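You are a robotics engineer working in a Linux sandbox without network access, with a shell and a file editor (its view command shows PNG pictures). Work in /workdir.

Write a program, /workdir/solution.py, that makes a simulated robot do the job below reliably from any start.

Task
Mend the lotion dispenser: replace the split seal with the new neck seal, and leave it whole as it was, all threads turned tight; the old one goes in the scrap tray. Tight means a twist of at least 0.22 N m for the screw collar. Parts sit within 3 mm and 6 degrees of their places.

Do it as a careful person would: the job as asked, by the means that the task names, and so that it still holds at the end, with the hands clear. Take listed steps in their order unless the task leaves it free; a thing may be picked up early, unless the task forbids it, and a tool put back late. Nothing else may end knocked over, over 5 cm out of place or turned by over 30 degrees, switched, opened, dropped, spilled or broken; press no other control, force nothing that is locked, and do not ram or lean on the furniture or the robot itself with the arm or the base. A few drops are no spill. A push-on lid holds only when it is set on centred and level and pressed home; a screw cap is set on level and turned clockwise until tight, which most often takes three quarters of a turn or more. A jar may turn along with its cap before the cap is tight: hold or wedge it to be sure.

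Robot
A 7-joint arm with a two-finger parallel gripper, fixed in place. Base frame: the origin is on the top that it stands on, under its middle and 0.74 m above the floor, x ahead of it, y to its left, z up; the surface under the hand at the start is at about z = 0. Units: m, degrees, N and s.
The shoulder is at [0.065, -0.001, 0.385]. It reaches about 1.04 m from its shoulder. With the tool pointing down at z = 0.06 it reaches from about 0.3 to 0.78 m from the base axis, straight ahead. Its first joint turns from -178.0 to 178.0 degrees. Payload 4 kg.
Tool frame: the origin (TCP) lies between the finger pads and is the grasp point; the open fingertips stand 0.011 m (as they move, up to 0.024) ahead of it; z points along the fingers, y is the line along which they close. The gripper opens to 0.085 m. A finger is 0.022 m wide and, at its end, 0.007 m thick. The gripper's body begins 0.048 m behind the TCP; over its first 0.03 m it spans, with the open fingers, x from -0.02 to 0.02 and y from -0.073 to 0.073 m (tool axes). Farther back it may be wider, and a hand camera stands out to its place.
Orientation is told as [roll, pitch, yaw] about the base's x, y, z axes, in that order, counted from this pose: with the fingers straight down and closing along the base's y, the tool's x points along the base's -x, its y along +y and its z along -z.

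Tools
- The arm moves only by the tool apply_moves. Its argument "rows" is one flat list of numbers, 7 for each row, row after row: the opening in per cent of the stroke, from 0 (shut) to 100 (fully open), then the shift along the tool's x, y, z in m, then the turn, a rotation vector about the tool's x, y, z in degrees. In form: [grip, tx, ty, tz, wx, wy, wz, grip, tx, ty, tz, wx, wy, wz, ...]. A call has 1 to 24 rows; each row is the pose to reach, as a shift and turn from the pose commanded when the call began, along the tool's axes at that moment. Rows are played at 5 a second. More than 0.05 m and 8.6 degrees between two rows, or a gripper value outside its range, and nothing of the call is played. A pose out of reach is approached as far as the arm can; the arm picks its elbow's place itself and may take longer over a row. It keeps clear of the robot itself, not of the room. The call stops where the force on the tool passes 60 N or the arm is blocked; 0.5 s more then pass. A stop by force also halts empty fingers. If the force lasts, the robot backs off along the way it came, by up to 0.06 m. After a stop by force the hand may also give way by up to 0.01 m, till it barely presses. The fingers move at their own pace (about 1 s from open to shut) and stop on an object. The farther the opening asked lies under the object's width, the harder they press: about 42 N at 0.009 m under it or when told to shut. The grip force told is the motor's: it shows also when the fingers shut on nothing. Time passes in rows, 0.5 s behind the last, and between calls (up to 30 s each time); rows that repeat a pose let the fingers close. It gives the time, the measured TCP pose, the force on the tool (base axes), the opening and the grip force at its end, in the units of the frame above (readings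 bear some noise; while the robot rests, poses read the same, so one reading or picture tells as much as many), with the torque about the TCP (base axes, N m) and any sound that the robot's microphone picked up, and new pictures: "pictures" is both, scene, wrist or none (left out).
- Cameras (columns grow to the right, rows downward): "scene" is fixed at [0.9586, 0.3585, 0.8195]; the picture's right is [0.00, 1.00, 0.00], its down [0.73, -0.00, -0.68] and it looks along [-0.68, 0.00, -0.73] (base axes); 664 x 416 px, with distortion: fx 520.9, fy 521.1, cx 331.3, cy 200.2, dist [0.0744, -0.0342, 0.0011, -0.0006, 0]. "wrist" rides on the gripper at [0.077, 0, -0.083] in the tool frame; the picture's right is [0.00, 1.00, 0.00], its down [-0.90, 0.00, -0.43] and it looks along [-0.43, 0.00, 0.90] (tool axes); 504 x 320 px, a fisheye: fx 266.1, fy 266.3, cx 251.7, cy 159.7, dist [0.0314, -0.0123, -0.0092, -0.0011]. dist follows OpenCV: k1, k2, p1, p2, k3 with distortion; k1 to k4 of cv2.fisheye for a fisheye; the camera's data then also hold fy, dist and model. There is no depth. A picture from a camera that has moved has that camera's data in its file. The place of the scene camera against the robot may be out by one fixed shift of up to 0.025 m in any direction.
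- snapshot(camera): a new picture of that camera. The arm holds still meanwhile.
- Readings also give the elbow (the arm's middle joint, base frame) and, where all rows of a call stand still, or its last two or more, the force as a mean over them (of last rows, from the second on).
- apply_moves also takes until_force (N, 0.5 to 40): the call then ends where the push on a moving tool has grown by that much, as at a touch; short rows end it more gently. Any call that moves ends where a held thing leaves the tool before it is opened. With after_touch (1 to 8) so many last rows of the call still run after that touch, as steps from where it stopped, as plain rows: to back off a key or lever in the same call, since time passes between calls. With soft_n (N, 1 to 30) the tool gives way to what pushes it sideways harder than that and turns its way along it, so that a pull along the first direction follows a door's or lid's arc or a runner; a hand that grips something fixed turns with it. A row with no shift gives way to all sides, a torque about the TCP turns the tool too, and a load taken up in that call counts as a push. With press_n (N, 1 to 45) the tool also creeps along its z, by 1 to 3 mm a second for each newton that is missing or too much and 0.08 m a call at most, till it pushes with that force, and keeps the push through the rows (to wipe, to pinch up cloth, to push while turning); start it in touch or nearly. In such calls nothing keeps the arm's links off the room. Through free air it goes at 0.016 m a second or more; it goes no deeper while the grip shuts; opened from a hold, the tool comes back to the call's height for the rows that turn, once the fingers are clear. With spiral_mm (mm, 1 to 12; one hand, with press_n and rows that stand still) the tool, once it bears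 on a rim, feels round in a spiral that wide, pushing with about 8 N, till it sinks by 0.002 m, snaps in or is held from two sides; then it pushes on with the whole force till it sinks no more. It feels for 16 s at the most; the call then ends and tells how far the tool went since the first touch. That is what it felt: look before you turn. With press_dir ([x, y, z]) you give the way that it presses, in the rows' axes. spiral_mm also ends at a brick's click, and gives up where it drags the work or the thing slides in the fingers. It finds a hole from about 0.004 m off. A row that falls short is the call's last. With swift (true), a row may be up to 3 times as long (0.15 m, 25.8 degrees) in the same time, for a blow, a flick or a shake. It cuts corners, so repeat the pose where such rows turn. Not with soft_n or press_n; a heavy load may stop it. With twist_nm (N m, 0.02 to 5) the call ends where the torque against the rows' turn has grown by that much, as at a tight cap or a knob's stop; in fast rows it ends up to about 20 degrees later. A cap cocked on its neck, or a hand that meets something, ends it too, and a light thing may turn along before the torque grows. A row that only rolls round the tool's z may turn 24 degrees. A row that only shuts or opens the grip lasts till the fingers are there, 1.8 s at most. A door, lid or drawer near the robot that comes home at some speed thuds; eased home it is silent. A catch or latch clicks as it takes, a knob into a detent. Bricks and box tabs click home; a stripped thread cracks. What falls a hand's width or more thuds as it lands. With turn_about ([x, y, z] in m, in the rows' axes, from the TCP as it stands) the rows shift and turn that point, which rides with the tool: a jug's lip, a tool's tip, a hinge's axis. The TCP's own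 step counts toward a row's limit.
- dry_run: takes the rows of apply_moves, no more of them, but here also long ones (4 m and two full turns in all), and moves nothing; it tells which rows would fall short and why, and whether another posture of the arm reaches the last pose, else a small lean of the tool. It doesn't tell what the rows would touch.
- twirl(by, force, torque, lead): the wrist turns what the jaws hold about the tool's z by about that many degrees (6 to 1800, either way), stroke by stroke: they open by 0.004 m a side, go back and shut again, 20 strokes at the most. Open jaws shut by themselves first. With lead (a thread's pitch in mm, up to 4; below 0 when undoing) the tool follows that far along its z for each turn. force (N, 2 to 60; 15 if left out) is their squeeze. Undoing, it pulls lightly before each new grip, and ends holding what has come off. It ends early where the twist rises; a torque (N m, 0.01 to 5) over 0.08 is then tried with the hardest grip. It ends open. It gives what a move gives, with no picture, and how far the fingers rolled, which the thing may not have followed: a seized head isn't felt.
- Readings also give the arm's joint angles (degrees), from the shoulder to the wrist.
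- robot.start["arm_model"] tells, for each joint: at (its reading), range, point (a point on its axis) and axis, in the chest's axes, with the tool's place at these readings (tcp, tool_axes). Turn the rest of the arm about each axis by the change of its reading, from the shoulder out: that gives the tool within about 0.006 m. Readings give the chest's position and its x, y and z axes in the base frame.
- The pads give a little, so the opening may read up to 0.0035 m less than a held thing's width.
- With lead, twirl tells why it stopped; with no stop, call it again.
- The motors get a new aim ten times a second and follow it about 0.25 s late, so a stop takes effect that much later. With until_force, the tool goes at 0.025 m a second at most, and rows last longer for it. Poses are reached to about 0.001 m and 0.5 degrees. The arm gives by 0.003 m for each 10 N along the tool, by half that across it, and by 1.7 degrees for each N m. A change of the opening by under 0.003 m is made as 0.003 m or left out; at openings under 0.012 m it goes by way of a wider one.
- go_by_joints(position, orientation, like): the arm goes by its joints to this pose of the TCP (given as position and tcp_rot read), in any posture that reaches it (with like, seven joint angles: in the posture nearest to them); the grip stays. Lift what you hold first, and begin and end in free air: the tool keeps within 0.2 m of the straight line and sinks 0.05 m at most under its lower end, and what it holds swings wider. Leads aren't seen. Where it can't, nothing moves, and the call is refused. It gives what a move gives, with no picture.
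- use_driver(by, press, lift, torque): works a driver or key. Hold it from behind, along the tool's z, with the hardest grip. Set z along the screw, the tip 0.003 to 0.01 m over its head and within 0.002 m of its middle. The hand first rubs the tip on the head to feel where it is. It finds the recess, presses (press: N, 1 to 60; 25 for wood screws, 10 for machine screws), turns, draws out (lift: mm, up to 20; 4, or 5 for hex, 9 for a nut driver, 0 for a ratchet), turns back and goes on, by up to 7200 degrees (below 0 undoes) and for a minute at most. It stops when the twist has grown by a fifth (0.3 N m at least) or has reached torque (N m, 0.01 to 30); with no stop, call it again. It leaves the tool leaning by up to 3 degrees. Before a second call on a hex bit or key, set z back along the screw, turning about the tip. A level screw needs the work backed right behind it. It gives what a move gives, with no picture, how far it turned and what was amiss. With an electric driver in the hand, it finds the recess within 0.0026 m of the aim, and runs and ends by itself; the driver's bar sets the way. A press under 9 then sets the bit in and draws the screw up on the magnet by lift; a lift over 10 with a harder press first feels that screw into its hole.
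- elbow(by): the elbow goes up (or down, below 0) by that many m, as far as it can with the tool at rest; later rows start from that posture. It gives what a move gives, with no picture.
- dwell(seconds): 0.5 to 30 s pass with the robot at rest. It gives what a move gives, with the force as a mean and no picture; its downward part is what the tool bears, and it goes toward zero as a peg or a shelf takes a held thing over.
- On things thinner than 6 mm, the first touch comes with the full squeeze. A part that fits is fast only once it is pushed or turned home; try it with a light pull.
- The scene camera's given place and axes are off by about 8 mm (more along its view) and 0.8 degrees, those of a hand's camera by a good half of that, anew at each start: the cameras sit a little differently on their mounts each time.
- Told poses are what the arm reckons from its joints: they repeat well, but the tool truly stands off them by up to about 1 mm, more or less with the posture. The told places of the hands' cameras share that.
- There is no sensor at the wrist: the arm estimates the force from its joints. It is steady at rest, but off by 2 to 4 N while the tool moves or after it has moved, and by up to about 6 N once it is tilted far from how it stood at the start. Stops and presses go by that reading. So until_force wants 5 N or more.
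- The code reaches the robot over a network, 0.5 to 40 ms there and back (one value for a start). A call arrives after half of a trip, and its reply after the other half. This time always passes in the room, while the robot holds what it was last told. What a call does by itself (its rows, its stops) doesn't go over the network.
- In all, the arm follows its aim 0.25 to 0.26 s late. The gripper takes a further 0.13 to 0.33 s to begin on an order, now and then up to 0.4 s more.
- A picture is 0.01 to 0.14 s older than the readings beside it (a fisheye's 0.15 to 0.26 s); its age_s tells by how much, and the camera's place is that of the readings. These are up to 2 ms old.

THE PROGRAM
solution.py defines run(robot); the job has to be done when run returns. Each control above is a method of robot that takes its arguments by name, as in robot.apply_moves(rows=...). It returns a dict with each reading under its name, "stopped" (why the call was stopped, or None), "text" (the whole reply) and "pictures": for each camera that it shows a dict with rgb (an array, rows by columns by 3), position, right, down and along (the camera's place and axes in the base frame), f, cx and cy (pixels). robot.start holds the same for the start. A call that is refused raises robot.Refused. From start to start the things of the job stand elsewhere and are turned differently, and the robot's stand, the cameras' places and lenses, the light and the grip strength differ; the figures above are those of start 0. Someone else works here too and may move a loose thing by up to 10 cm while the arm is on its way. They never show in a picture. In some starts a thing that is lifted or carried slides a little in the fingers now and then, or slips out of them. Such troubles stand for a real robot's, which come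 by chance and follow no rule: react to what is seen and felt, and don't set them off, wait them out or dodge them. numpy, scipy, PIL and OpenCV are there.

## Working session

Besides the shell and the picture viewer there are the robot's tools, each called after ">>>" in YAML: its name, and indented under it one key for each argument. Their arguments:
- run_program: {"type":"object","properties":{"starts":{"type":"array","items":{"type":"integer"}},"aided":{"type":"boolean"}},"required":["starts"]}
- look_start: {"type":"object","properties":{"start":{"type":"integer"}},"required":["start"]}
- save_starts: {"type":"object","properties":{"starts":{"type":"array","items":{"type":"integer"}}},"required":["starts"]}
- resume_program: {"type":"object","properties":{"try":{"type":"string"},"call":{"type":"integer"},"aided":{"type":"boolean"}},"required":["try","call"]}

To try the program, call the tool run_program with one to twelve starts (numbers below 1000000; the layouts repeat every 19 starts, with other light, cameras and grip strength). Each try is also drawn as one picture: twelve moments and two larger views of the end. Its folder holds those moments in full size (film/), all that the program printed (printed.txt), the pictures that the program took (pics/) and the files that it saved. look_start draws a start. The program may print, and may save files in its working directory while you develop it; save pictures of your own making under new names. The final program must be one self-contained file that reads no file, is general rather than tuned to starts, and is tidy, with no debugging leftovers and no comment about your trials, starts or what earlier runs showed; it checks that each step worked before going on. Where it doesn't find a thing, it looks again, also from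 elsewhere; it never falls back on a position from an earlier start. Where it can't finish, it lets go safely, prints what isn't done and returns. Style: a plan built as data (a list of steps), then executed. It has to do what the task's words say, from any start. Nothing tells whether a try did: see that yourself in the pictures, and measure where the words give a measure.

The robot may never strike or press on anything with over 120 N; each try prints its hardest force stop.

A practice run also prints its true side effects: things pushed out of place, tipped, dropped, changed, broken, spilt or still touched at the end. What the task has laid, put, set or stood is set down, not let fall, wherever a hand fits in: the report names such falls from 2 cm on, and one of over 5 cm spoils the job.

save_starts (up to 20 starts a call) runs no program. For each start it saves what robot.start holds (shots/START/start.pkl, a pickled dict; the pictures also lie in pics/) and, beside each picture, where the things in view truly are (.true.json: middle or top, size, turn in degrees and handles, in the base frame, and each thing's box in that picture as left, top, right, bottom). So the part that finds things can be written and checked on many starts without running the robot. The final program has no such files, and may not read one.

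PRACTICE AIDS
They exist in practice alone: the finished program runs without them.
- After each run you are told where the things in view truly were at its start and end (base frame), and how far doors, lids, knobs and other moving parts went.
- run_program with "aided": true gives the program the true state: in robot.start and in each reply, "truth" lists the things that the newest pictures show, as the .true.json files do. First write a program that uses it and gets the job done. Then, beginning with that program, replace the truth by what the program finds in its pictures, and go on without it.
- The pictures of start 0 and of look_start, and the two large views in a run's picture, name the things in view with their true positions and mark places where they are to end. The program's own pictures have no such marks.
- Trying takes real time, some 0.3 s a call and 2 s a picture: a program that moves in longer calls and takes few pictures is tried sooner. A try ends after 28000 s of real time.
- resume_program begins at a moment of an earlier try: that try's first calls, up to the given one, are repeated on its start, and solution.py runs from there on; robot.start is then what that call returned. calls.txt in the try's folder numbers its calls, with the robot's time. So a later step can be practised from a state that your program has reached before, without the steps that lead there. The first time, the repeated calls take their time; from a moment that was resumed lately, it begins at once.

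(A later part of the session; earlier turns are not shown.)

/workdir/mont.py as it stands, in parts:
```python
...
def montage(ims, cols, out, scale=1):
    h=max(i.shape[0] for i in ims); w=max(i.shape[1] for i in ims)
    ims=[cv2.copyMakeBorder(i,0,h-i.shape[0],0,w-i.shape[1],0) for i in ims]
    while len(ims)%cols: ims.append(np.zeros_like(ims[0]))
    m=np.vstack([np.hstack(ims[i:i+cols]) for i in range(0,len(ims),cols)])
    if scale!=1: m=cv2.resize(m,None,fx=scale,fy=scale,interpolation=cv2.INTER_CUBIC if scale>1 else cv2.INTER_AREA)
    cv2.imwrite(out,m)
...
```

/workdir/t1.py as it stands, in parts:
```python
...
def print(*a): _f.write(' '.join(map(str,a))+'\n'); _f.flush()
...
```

View /workdir/v/m.png

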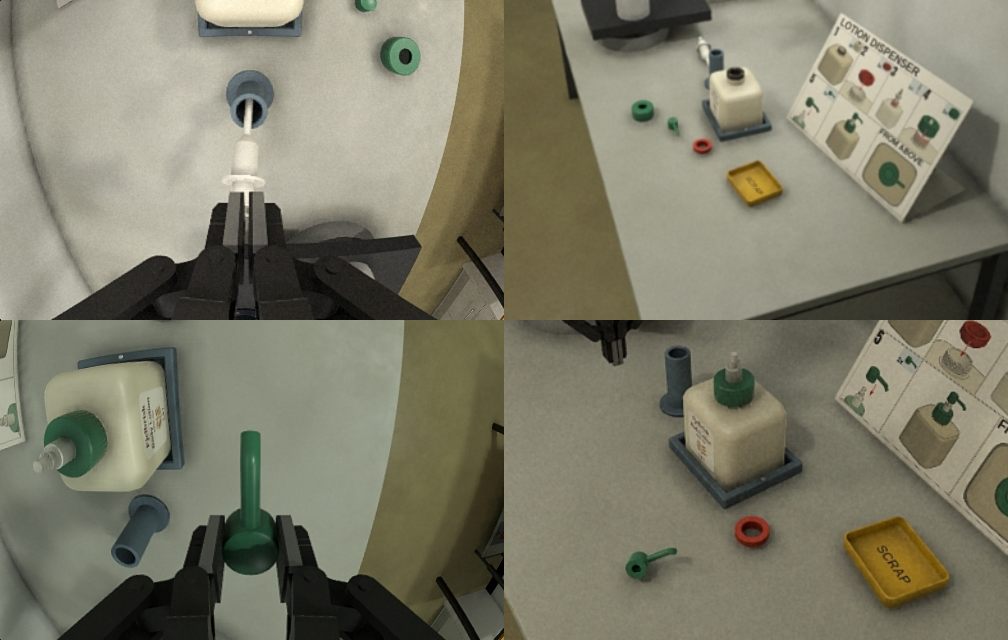

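```bash
cd /workdir && ls && cat cam.py && cat t1.py
```

```text
cam.py
mont.py
next.py
pics
runs
shots
solution.py
start0
t1.py
v
x1.py
x10.py
x11.py
x12.py
x2.py
x3.py
x4.py
x5.py
x6.py
x7.py
x8.py
x9.py
xlib.py
import numpy as np, cv2
def project(pic, P):
    P=np.asarray(P,float); d=P-pic['position']
    x,y,z=d@pic['right'],d@pic['down'],d@pic['along']
    k=pic['dist']
    if pic['model']=='fisheye':
        r=np.hypot(x,y); th=np.arctan2(r,z); t2=th*th
        s=th*(1+t2*(k[0]+t2*(k[1]+t2*(k[2]+t2*k[3]))))/np.maximum(r,1e-12)
        a,b=x*s,y*s
    else:
        x,y=x/z,y/z; r2=x*x+y*y; s=1+r2*(k[0]+r2*(k[1]+r2*k[4]))
        a=x*s+2*k[2]*x*y+k[3]*(r2+2*x*x); b=y*s+k[2]*(r2+2*y*y)+2*k[3]*x*y
    return np.stack([pic['cx']+pic['f']*a,pic['cy']+pic['fy']*b],-1)
def rays(pic, uv):
    uv=np.asarray(uv,float).reshape(-1,1,2); K=np.array([[pic['f'],0,pic['cx']],[0,pic['fy'],pic['cy']],[0,0,1]])
    f=cv2.fisheye.undistortPoints if pic['model']=='fisheye' else cv2.undistortPoints
    n=f(uv,K,np.array(pic['dist'],float)).reshape(-1,2)
    d=n[:,:1]*pic['right']+n[:,1:]*pic['down']+pic['along']
    return d/np.linalg.norm(d,axis=1,keepdims=True)
def on_plane(pic, uv, z):
    d=rays(pic,uv); return pic['position']+d*((z-pic['position'][2])/d[:,2])[:,None]
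def rectify(pic, origin, ex, ey, w, h, res):
    xs=np.arange(-w/2,w/2,res); ys=np.arange(h/2,-h/2,-res)
    P=np.array(origin)+xs[None,:,None]*np.array(ex)+ys[:,None,None]*np.array(ey)
    uv=project(pic,P).astype(np.float32)
    return cv2.remap(pic['rgb'][:,:,::-1],uv[...,0],uv[...,1],cv2.INTER_CUBIC)
def grid(im,w,h,res,x0=0,y0=0,step=0.01):
    im=im.copy()
    for x in np.arange(np.ceil((x0-w/2)/step)*step,x0+w/2,step):
        c=int(round((x-x0+w/2)/res)); im[::4,min(c,im.shape[1]-1)]=(255,255,0); cv2.putText(im,f'{x*1000:.0f}',(c+1,10),0,0.33,(0,255,255),1)
    for y in np.arange(np.ceil((y0-h/2)/step)*step,y0+h/2,step):
        r=int(round((y0+h/2-y)/res)); im[min(r,im.shape[0]-1),::4]=(255,255,0); cv2.putText(im,f'{y*1000:.0f}',(1,r-1),0,0.33,(0,255,255),1)
    return im
import numpy as np, cv2, pickle
from scipy.spatial.transform import Rotation as Rot
_f=open('dev.txt','w')
def print(*a): _f.write(' '.join(map(str,a))+'\n'); _f.flush()
R0 = np.diag([-1.0, 1.0, -1.0]); UP=np.array([0,0,1.0])
def ori(yaw, pitch=0.0):
    return Rot.from_euler('yz', [pitch, yaw], degrees=True).as_matrix() @ R0
SH=np.array([0.06,0,0.385])
def az(p): return np.degrees(np.arctan2(p[1],p[0]-0.06))
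def lean(ps, yaw):
    for l in sorted(range(-40,41),key=abs):
        if all(0.262<np.linalg.norm(p-0.31*ori(yaw,l)[:,2]-SH)<0.70 for p in ps): return l
    return 0
class Arm:
    def __init__(s, robot):
        s.r=robot; s.last=robot.start; s.grip=100; s.sync(); s.log=[]; s.held=None; s.truth={}; s.note(robot.start); s.ref=None
    @property
    def p(s): return np.array(s.last['position'], float)
    @property
    def R(s): return Rot.from_euler('xyz', s.last['tcp_rot'], degrees=True).as_matrix() @ R0
    def sync(s): s.cp,s.cR=s.p,s.R
    def note(s,r):
        for t in r.get('truth',[]): s.truth[t['name']]=t
    def after(s, tag=''):
        l=s.last; s.note(l); extra={k:v for k,v in l.items() if k in('heard',) or 'reach' in k}
        if (l['stopped'] and 'as much as' not in l['stopped']) or extra: print('   ',l['t'],tag,(l['stopped'] or '')[:70],extra,l['position'],l['contact_force'],l['width'])
        if s.held:
            t=[t for t in l.get('truth',[]) if t['name']==s.held]
            if t:
                rel=s.R.T@(np.array(t[0]['centre'])-s.p)*1000; cur=np.r_[rel,t[0]['tilt']]
                if s.ref is None or np.abs(cur-s.ref).max()>1.6: print('    HOLD' if s.ref is None else '    CHANGE',l['t'],s.held,np.round(rel,1),'tilt',t[0]['tilt'],'z',l['position'][2],'w',l['width'],l['grip_force']); s.ref=cur
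    def rows(s, rows, **k):
        s.last=s.r.apply_moves(rows=[float(x) for r in rows for x in r], **k)
        if s.last['stopped'] or 'press_n' in k or any('reach' in x for x in s.last): s.sync()
        else:
            s.cp=s.cp+s.cR@np.array(rows[-1][1:4]); s.cR=s.cR@Rot.from_rotvec(rows[-1][4:],degrees=True).as_matrix()
        s.after(); return s.last
    def go(s,p,R=None,step=0.035,**k):
        R=s.cR if R is None else R; p=np.array(p,float); p0=s.cp.copy()
        wrap=lambda x:(x+180)%360-180
        def split(R):
            r=Rot.from_matrix(R@R0); q=r.as_quat(); y=np.degrees(2*np.arctan2(q[2],q[3]))
            return y,(Rot.from_euler('z',-y,degrees=True)*r).as_rotvec(degrees=True)
        (y0,t0),(y1,t1)=split(s.cR),split(R)
        j7=s.last['joint angles'][6]
        r0=j7+wrap(y0-az(p0)+180-j7); r1=wrap(y1-az(p)+180)
        dy=r1+az(p)-r0-az(p0)
        if abs(wrap(dy))<30: dy=wrap(dy)
        n=max(1,int(np.ceil(max(np.linalg.norm(p-p0)/step,np.hypot(dy,np.linalg.norm(t1-t0))/8))))
        W=[(p0+(p-p0)*i/n,(Rot.from_euler('z',y0+dy*i/n,degrees=True)*Rot.from_rotvec(t0+(t1-t0)*i/n,degrees=True)).as_matrix()@R0) for i in range(1,n+1)]
        for i in range(0,n,20):
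            s.rows([[s.grip,*(s.cR.T@(q-s.cp)),*Rot.from_matrix(s.cR.T@Q).as_rotvec(degrees=True)] for q,Q in W[i:i+20]],**k)
            if any('reach' in x for x in s.last): print('SHORT',p,s.last['joint angles']); raise Lost
            if s.last['stopped']: break
        if np.linalg.norm(s.last['contact_force'])<6:
            g=0.3 if np.linalg.norm(s.p-s.cp)<0.0015 else 1
            s.cp=s.cp+g*(s.p-s.cp); s.cR=s.cR@Rot.from_rotvec(g*Rot.from_matrix(s.cR.T@s.R).as_rotvec()).as_matrix()
        return s.last
    def jaw(s,w,n=1,**k):
        s.grip=float(np.clip(w/0.085*100,0,100)); return s.rows([[s.grip,0,0,0,0,0,0]]*n,**k)
    def snap(s,tag,cam='wrist'):
        r=s.r.snapshot(camera=cam); s.note(r)
        s.log.append(dict(tag=tag,cam=cam,pic=r['pictures'][cam],p=s.p,R=s.R,truth=r.get('truth'),width=s.last['width'],held=s.held)); return r
class Lost(Exception): pass
def job(a, robot):
    T=a.truth
    c=np.array(T['screw collar']['centre']); c[2]=0; yaw=T['screw collar']['yaw']; Y=yaw-180
    u=np.array([np.cos(np.radians(yaw)),np.sin(np.radians(yaw)),0]); v=np.cross(UP,u)
    a.last=robot.go_by_joints(position=list(map(float,c+0.36*UP)),orientation=[0,0,float((Y+180)%360-180)],like=[az(c),15,0,90,0,75,0]); a.sync(); a.snap('survey')
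    for dy,z in((-90,0.30),(0,0.25),(90,0.27)): a.go(c+z*UP,ori(Y+dy)); a.snap('calib')
    def travel(p,R,z=0.25):
        if a.cp[2]<z-0.002: a.go([a.cp[0],a.cp[1],z])
        a.go([p[0],p[1],z],R)
    def centre(n):
        t=a.truth[n]; p=np.array(t['centre'],float)
        if n=='pump head': p-=0.0195*np.array([np.cos(np.radians(t['yaw'])),np.sin(np.radians(t['yaw'])),0])
        p[2]=t['foot_top_z'][0]+(0.094 if n=='lotion pump' else 0); return p
    def take(n,p,h,R,op,w,z=0.25):
        travel(p,R,z); a.jaw(op); a.go(p+(h+0.04)*UP,R); a.snap('find '+n)
        q=centre(n)
        if np.linalg.norm(q-p)>0.005: print('  MOVED',n,p,q); a.go(a.cp+0.03*UP); a.go(q+(h+0.04)*UP,R); a.snap('find '+n); q=centre(n)
        a.go(q+h*UP,R,step=0.015); a.jaw(w,2); a.held=n; a.ref=None; a.snap('grip '+n); a.rows([[a.grip,0,0,0,0,0,0]])
    def check(n,tag):
        a.snap(tag+' '+n); a.rows([[a.grip,0,0,0,0,0,0]])
        t=a.truth[n]
        if np.linalg.norm(np.array(t['centre'])-a.p)>0.075 or a.last['width']<0.015 or a.last['grip_force']<1:
            print('  LOST',n,t); a.snap('lost','scene'); print('  at',a.truth[n]); raise Lost
    def put(n,p,h,R,op,z=0.25,above=0.015,spiral=0):
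        travel(p,R,z); check(n,'carried'); a.go(p+(h+above)*UP,R); check(n,'over')
        off=(centre(n)-a.p)*[1,1,0]
        a.go(p+(h+above)*UP-off,R); a.go(p+(h-0.008)*UP-off,R,step=0.004,until_force=6)
        print('  touch',n,round((a.p[2]-p[2]-h)*1000,1))
        if spiral and a.p[2]-p[2]-h>0.003:
            a.rows([[a.grip,0,0,0,0,0,0]]*3,press_n=spiral,spiral_mm=3,press_dir=list(map(float,a.cR.T@-UP)))
            print('  spiral',n,round((a.p[2]-p[2]-h)*1000,1),a.last['contact_force'],{k:x for k,x in a.last.items() if 'spiral' in k or 'touch' in k or 'felt' in k})
        if n=='pump head':
            for i in range(14):
                a.rows([[a.grip,*(a.cR.T@-UP*0.002),0,0,0]]*2)
                if 'snap' in a.last.get('heard',''): break
            print('  pressed',round((a.p[2]-p[2]-h)*1000,1),a.last['contact_force']); a.sync()
        a.held=None; a.jaw(op); a.go(a.p+0.04*UP,R); a.snap('put '+n); print('  put',a.truth[n]['centre'],a.truth[n]['tilt'],a.truth[n]['yaw'])
    R=ori(Y)
    ph=c-0.02*u-0.16*v; pc=c-0.09*u-0.22*v; st=c-0.16*u+0.102*UP
    Rh=ori(Y); Rp=ori(Y,lean([st+0.03*UP],Y))
    print('head'); take('pump head',c+0.178*UP,0.026,R,0.05,0); a.go(a.cp+0.025*UP,step=0.004); put('pump head',ph,0.026,R,0.05)
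    print('collar'); travel(c,R); a.jaw(0.075); a.go(c+0.21*UP); a.snap('find screw collar'); a.go(centre('screw collar')+0.029*UP,step=0.02)
    a.last=robot.twirl(by=-900,force=40,lead=-3); a.sync(); a.grip=0; a.held='screw collar'; a.ref=None; a.after('twirl'); print(a.last['fingers rolled'],a.last['strokes'],a.last['tcp_rot'],a.last['grip_force']); a.jaw(0); a.snap('grip screw collar')
    a.go(a.cp+0.08*UP,step=0.01); put('screw collar',pc,0.029,R,0.075)
    print('pump',lean([st+0.03*UP],Y)); take('lotion pump',c+0.143*UP,0.033,Rp,0.05,0); a.go(a.cp+0.12*UP,step=0.02); put('lotion pump',st,0.033,Rp,0.05,z=0.30,above=0.11)
    print('old'); take('split seal',c+0.127*UP,0.0295,R,0.056,0.039,z=0.22)
    a.go(a.cp+0.03*UP,step=0.006); tr=np.array(a.truth['scrap']['top']); Rt=ori(az(tr)-180,lean([tr+0.03*UP,tr+0.2*UP],az(tr)-180)); travel(tr,Rt,0.2); a.snap('find tray')
    tr2=np.array(a.truth['scrap']['top'])
    if np.linalg.norm(tr-tr2)>0.005: print('  MOVED tray',tr,tr2); tr=tr2;  Rt=ori(az(tr)-180,lean([tr+0.03*UP,tr+0.2*UP],az(tr)-180))
    put('split seal',tr,0.0295,Rt,0.053,z=0.2,above=0.04)
    print('new'); s=centre('neck seal'); Rs=ori(az(s)-180,lean([s+0.03*UP,s+0.2*UP],az(s)-180)); take('neck seal',s,0.0295,Rs,0.058,0.040,z=0.2); put('neck seal',np.r_[centre('bulk lotion bottle')[:2],0.127],0.0295,Rs,0.056,z=0.2)
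    print('pump back'); take('lotion pump',st,0.033,Rp,0.05,0,z=0.22); a.go(a.cp+0.12*UP,step=0.02); put('lotion pump',np.r_[centre('bulk lotion bottle')[:2],0.143],0.033,Rp,0.05,z=0.30,above=0.11,spiral=10)
    print('collar back'); take('screw collar',pc,0.029,R,0.075,0); put('screw collar',np.r_[centre('lotion pump')[:2],0.1275],0.029,R,0.07,above=0.068,spiral=8)
    a.go(centre('screw collar')+0.029*UP,R,step=0.02); a.last=robot.twirl(by=1000,force=25,torque=0.45,lead=3); a.sync(); a.after('twirl'); print(a.last['fingers rolled'],a.last['strokes']); a.grip=85
    a.go(a.cp+0.06*UP); a.snap('tight'); print('  ',a.truth['screw collar']['centre'],a.truth['bulk lotion bottle']['yaw'])
    print('head back'); take('pump head',ph,0.026,R,0.05,0); put('pump head',np.r_[centre('lotion pump')[:2],0.178],0.026,R,0.05,above=0.02,spiral=22)
    a.go(c+0.3*UP)
def run(robot):
    a=Arm(robot)
    try: job(a,robot)
    except Lost: pass
    finally: pickle.dump(a.log,open('log.pkl','wb'))
```

```bash
cd /workdir && cat mont.py && cat shots/0/pics/000_scene.true.json | head -c 5000; ls shots/0 shots/0/pics; ls runs
```

```text
import sys, pickle, cv2, numpy as np
def montage(ims, cols, out, scale=1):
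    h=max(i.shape[0] for i in ims); w=max(i.shape[1] for i in ims)
    ims=[cv2.copyMakeBorder(i,0,h-i.shape[0],0,w-i.shape[1],0) for i in ims]
    while len(ims)%cols: ims.append(np.zeros_like(ims[0]))
    m=np.vstack([np.hstack(ims[i:i+cols]) for i in range(0,len(ims),cols)])
    if scale!=1: m=cv2.resize(m,None,fx=scale,fy=scale,interpolation=cv2.INTER_CUBIC if scale>1 else cv2.INTER_AREA)
    cv2.imwrite(out,m)
if __name__=='__main__':
    log=pickle.load(open(sys.argv[1]+'/log.pkl','rb'))
    cols=int(sys.argv[2]); scale=float(sys.argv[3])
    idx=[int(i) for i in sys.argv[4].split(',')] if len(sys.argv)>4 and sys.argv[4]!='all' else range(len(log))
    crop=[int(i) for i in sys.argv[5].split(',')] if len(sys.argv)>5 else None
    ims=[]
    for i in idx:
        im=log[i]['pic']['rgb'][:,:,::-1].copy()
        if crop: im=im[crop[1]:crop[3],crop[0]:crop[2]].copy()
        elif im.shape[1]>504: im=cv2.resize(im,(504,316),interpolation=cv2.INTER_AREA)
        im=cv2.resize(im,None,fx=scale,fy=scale,interpolation=cv2.INTER_CUBIC if scale>1 else cv2.INTER_AREA)
        cv2.putText(im,f"{i} {log[i]['tag']}",(3,14),0,0.5,(255,255,0),1); ims.append(im)
    montage(ims,cols,'v/m.png')
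{"time_s": 0.0, "things": [{"name": "neck seal", "centre": [0.49, 0.397, 0.008], "size": [0.045, 0.045, 0.016], "yaw": -154.0, "tilt": 0, "foot_top_z": [0.0, 0.016], "box": [337, 310, 364, 336]}, {"name": "lotion pump", "centre": [0.311, 0.325, 0.12], "size": [0.043, 0.043, 0.141], "yaw": 45.0, "tilt": 0, "foot_top_z": [0.049, 0.19], "box": [302, 185, 315, 198]}, {"name": "screw collar", "centre": [0.311, 0.325, 0.135], "size": [0.056, 0.056, 0.028], "yaw": 45.0, "tilt": 0, "foot_top_z": [0.121, 0.15], "box": [292, 183, 324, 215]}, {"name": "pump head", "centre": [0.325, 0.339, 0.189], "size": [0.065, 0.026, 0.022], "yaw": 45.0, "tilt": 0, "foot_top_z": [0.178, 0.2], "box": [299, 168, 330, 193]}, {"name": "scrap", "top": [0.538, 0.505, 0.004], "size": [0.104, 0.084], "yaw": 62.0}, {"name": "dispenser leaflet", "centre": [0.289, 0.618, 0.133], "size": [0.42, 0.193, 0.265], "yaw": 39.0, "tilt": 0, "foot_top_z": [0.0, 0.265], "box": [352, 64, 627, 338]}, {"name": "bulk lotion bottle", "centre": [0.311, 0.325, 0.069], "size": [0.13, 0.11, 0.128], "yaw": 45.0, "tilt": 0, "foot_top_z": [0.005, 0.133], "box": [269, 182, 350, 275]}]}shots/0:
pics
start.pkl

shots/0/pics:
000_scene.json
000_scene.png
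000_scene.true.json
000_wrist.json
000_wrist.png
000_wrist.true.json
002_start4
003_start4
004_start4
005_start4
006_start4
007_start4
008_start4
009_start4
010_start4
011_start4
012_start4
013_start4
014_start2
014_start8
015_start8
016_start0
016_start1
016_start12
016_start13
016_start2
016_start3
016_start5
016_start6
016_start7
016_start9
```

```bash
cd /workdir && python3 mont.py runs/016_start5 4 0.8 0,1,2,3,4,5,6,7,8,9,10,11,12,13,14,15 && cp v/m.png v/a.png && python3 mont.py runs/016_start5 4 0.8 16,17,18,19,20,21,22,23,24,25,26,27,28,29,30,31 && cp v/m.png v/b.png && python3 - <<'E'
import pickle,cv2
from mont import montage
ims=[]
for s in range(0,19,2)[:9]:
    st=pickle.load(open(f'shots/{s}/start.pkl','rb'))
    ims.append(st['pictures']['scene']['rgb'][:,:,::-1].copy())
montage(ims,3,'v/c.png',0.85)
E
```

```text
(no output)
```

View /workdir/v/a.png

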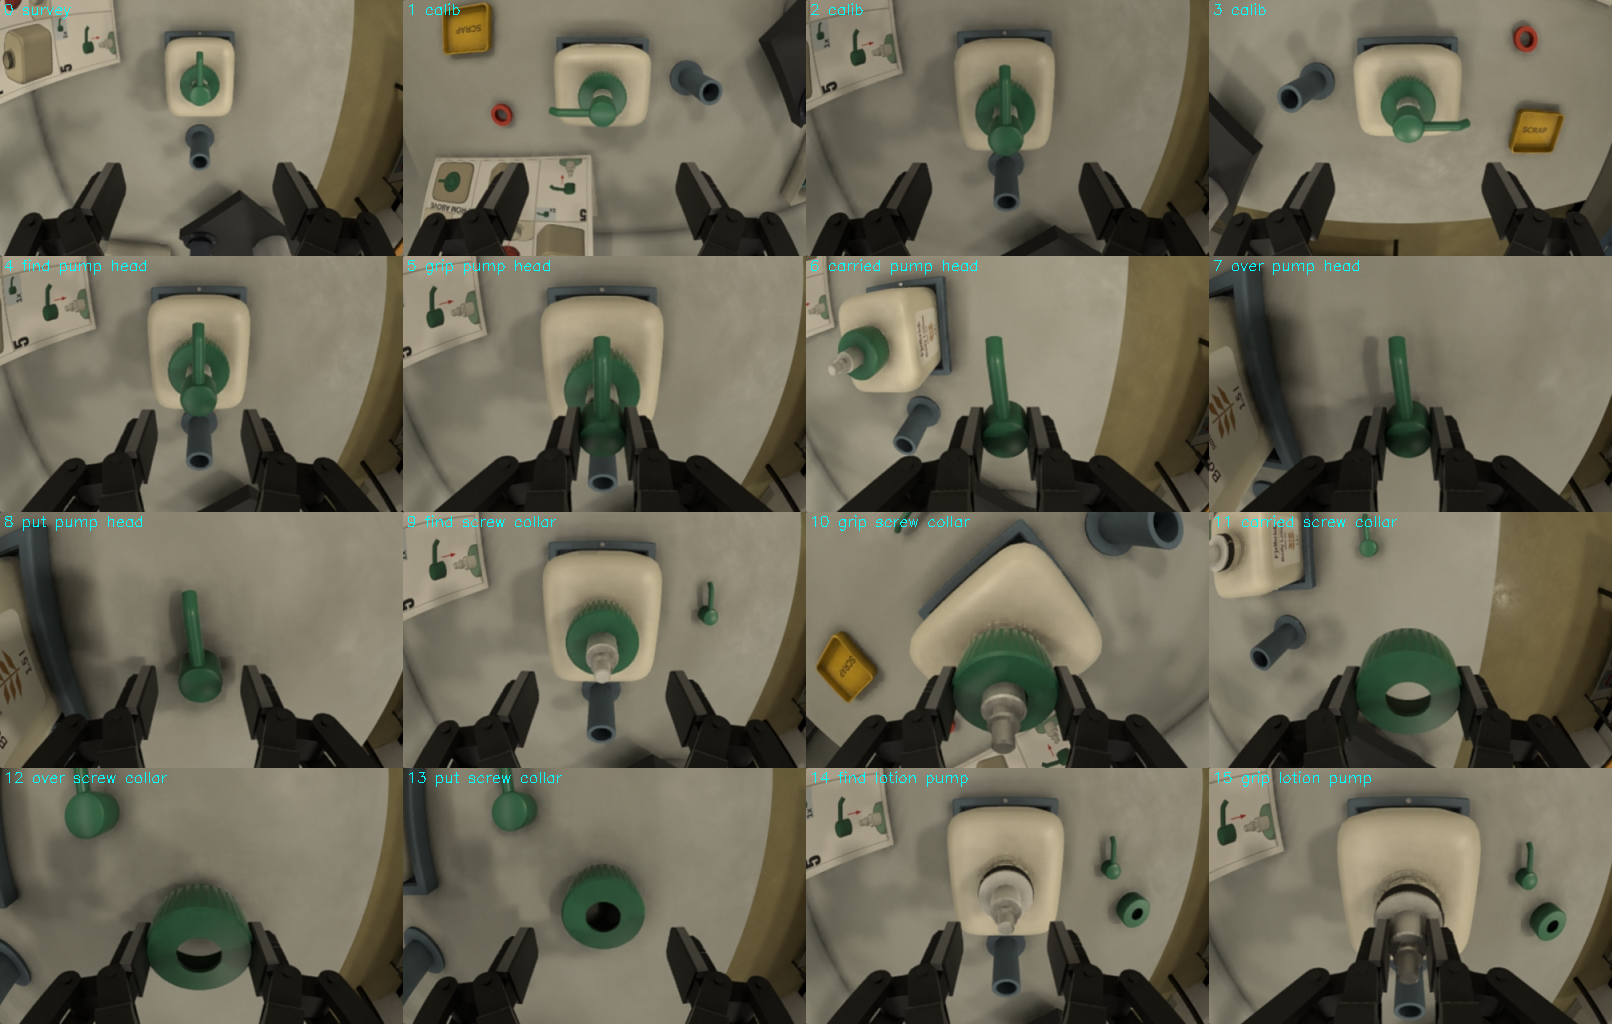

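View /workdir/v/b.png

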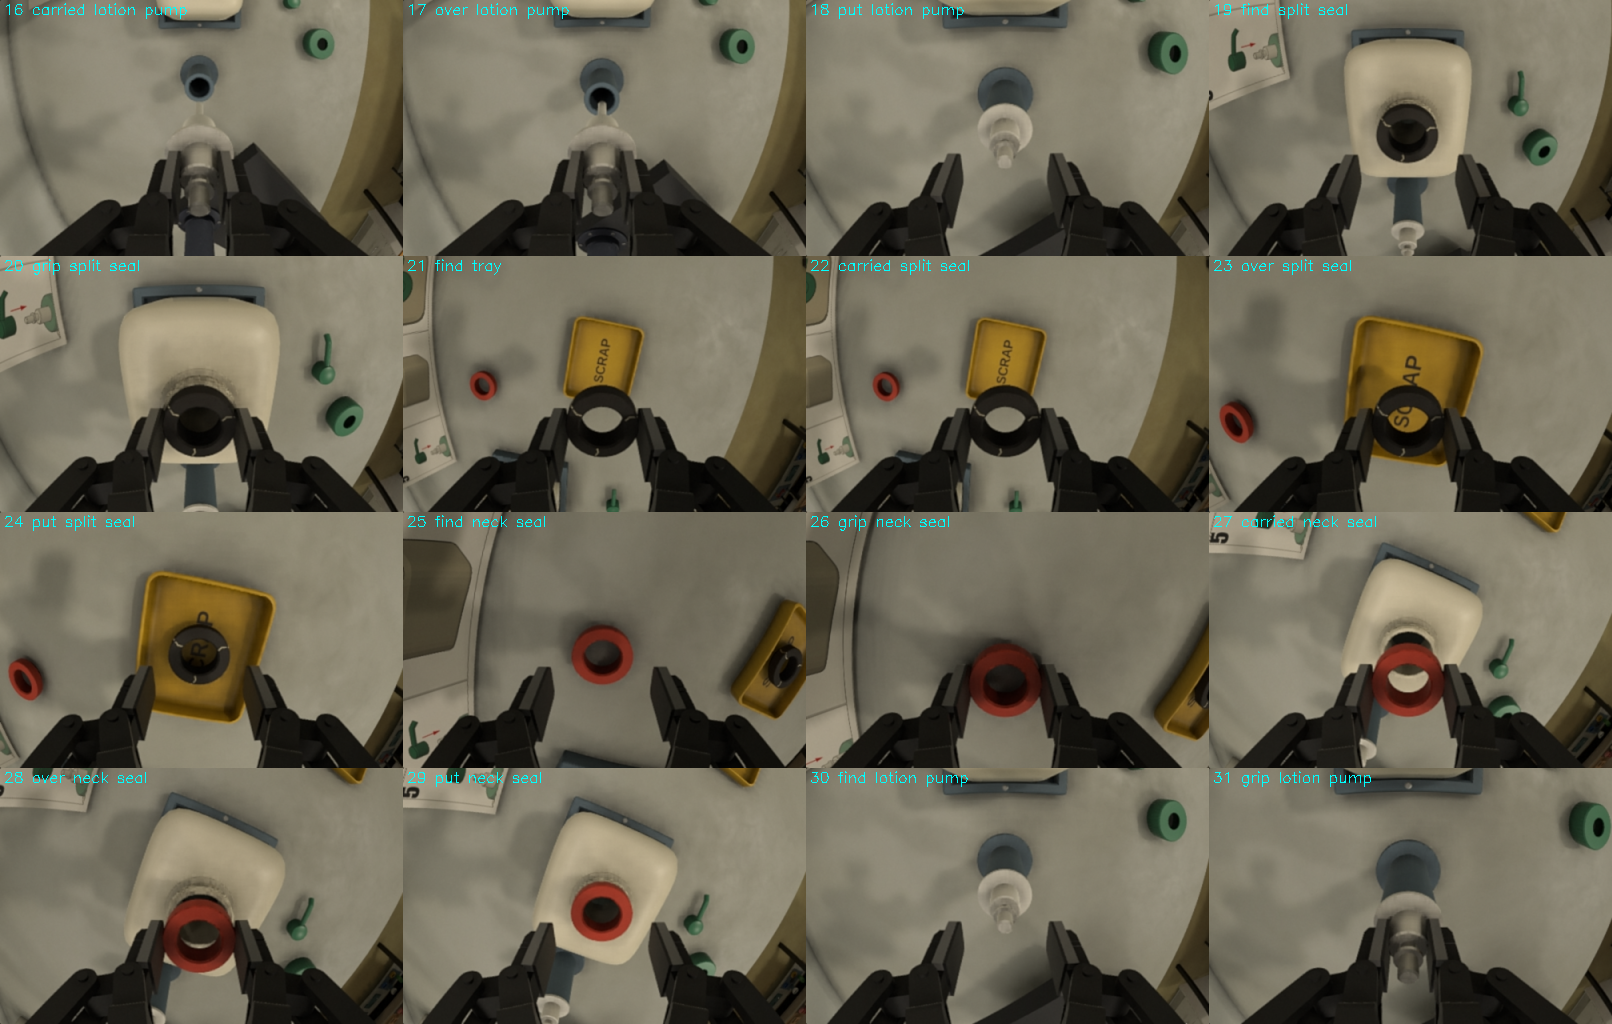

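View /workdir/v/c.png

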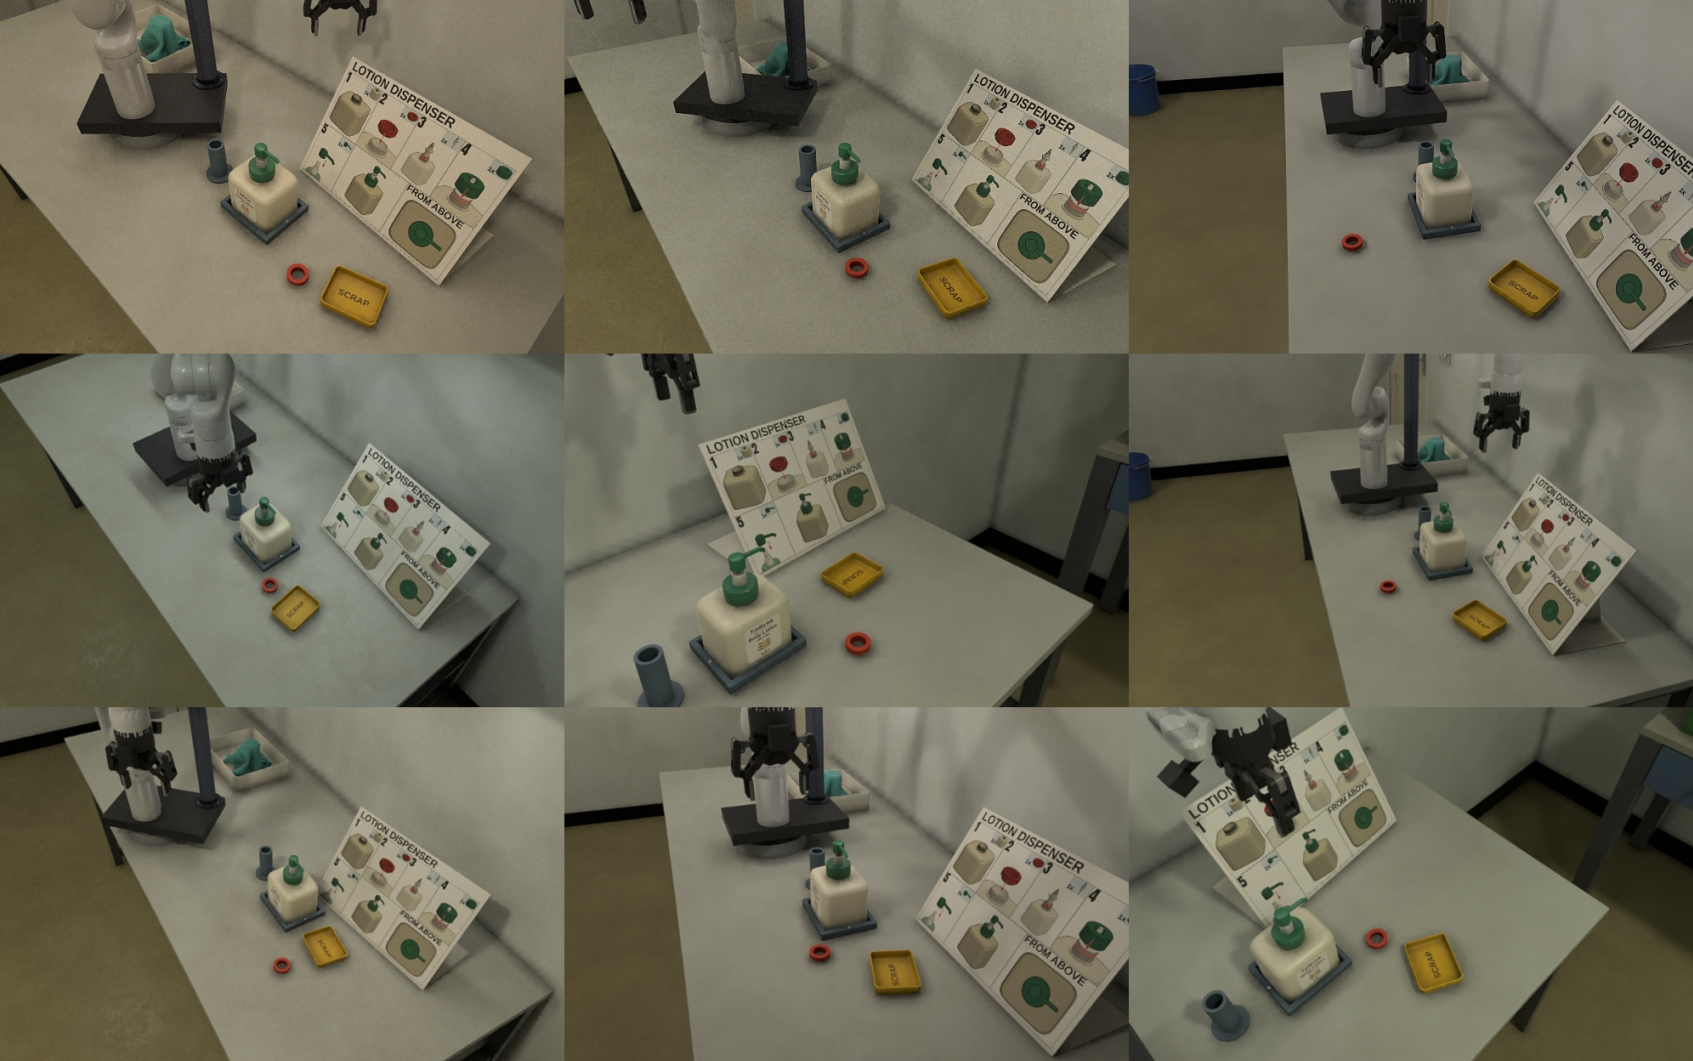

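```bash
cd /workdir && python3 - <<'E'
import pickle,cv2,numpy as np
from mont import montage
log=pickle.load(open('runs/016_start9/log.pkl','rb'))
print([(i,e['tag']) for i,e in enumerate(log)])
p=log[3]['pic']; print({k:v for k,v in p.items() if k!='rgb'}, log[3]['p'], log[3]['R'])
for r in ['002','003','007','008','009','010','013']:
    try:
        l=pickle.load(open(f'runs/{r}_start4/log.pkl','rb')); print(r,[(i,e['tag']) for i,e in enumerate(l)])
    except Exception as e: print(r,e)
E
```

```text
[(0, 'survey'), (1, 'calib'), (2, 'calib'), (3, 'calib'), (4, 'find pump head'), (5, 'grip pump head'), (6, 'carried pump head'), (7, 'over pump head'), (8, 'put pump head'), (9, 'find screw collar'), (10, 'grip screw collar'), (11, 'carried screw collar'), (12, 'over screw collar'), (13, 'put screw collar'), (14, 'find lotion pump'), (15, 'grip lotion pump'), (16, 'carried lotion pump'), (17, 'over lotion pump'), (18, 'put lotion pump'), (19, 'find split seal'), (20, 'grip split seal'), (21, 'find tray'), (22, 'carried split seal'), (23, 'over split seal'), (24, 'put split seal'), (25, 'find neck seal'), (26, 'grip neck seal'), (27, 'carried neck seal'), (28, 'over neck seal'), (29, 'put neck seal'), (30, 'find lotion pump'), (31, 'grip lotion pump'), (32, 'carried lotion pump'), (33, 'over lotion pump'), (34, 'put lotion pump'), (35, 'find screw collar'), (36, 'grip screw collar'), (37, 'carried screw collar'), (38, 'over screw collar'), (39, 'put screw collar'), (40, 'tight'), (41, 'find pump head'), (42, 'grip pump head'), (43, 'carried pump head'), (44, 'over pump head'), (45, 'put pump head')]
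{'position': array([0.1159, 0.5904, 0.3539]), 'right': array([0.709 , 0.7052, 0.0065]), 'down': array([ 0.6347, -0.6421,  0.4299]), 'along': array([ 0.3074, -0.3007, -0.9029]), 'f': 266.1, 'cx': 251.7, 'cy': 159.7, 'fy': 266.3, 'dist': array([ 0.0314, -0.0123, -0.0092, -0.0011]), 'model': 'fisheye', 'age_s': 0.205} [0.17   0.5365 0.2709] [[-0.70463421  0.70955344  0.0049537 ]
 [ 0.70957074  0.70461704  0.00491923]
 [ 0.          0.00698126 -0.99997563]]
002 [(0, 'top36'), (1, 'top28'), (2, 'top225'), (3, 'top225_90'), (4, 'top225_90t'), (5, 'top225_-90'), (6, 'stand'), (7, 'stand90'), (8, 'seal10'), (9, 'seal3'), (10, '')]
003 [(0, 'above'), (1, 'at head'), (2, 'grip'), (3, 'head up'), (4, 'head low'), (5, ''), (6, 'head put'), (7, 'head put'), (8, 'no head'), (9, 'side')]
007 [(0, 'collar up'), (1, 'held'), (2, 'low'), (3, 'put'), (4, 'pump'), (5, ''), (6, 'pump18'), (7, 'side')]
008 [(0, 'grip'), (1, 'pump up'), (2, ''), (3, 'over stand'), (4, 'in'), (5, 'open'), (6, 'in stand'), (7, 'seal'), (8, 'seal low')]
009 [(0, 'grip'), (1, 'seal up'), (2, 'over tray'), (3, 'tray'), (4, 'neck'), (5, 'new'), (6, 'new low'), (7, 'new held'), (8, 'over neck'), (9, 'pushed'), (10, 'in')]
010 [(0, 'pump in'), (1, 'pump in'), (2, 'collar over'), (3, 'collar on'), (4, 'collar let go')]
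013 [(0, 'over'), (1, 'done')]
```

```bash
cd /workdir && python3 mont.py runs/016_start9 5 2.0 4,7,8,9,12,13,14,17,18,19,25,28,29,33,40 172,100,332,320
```

```text
(no output)
```

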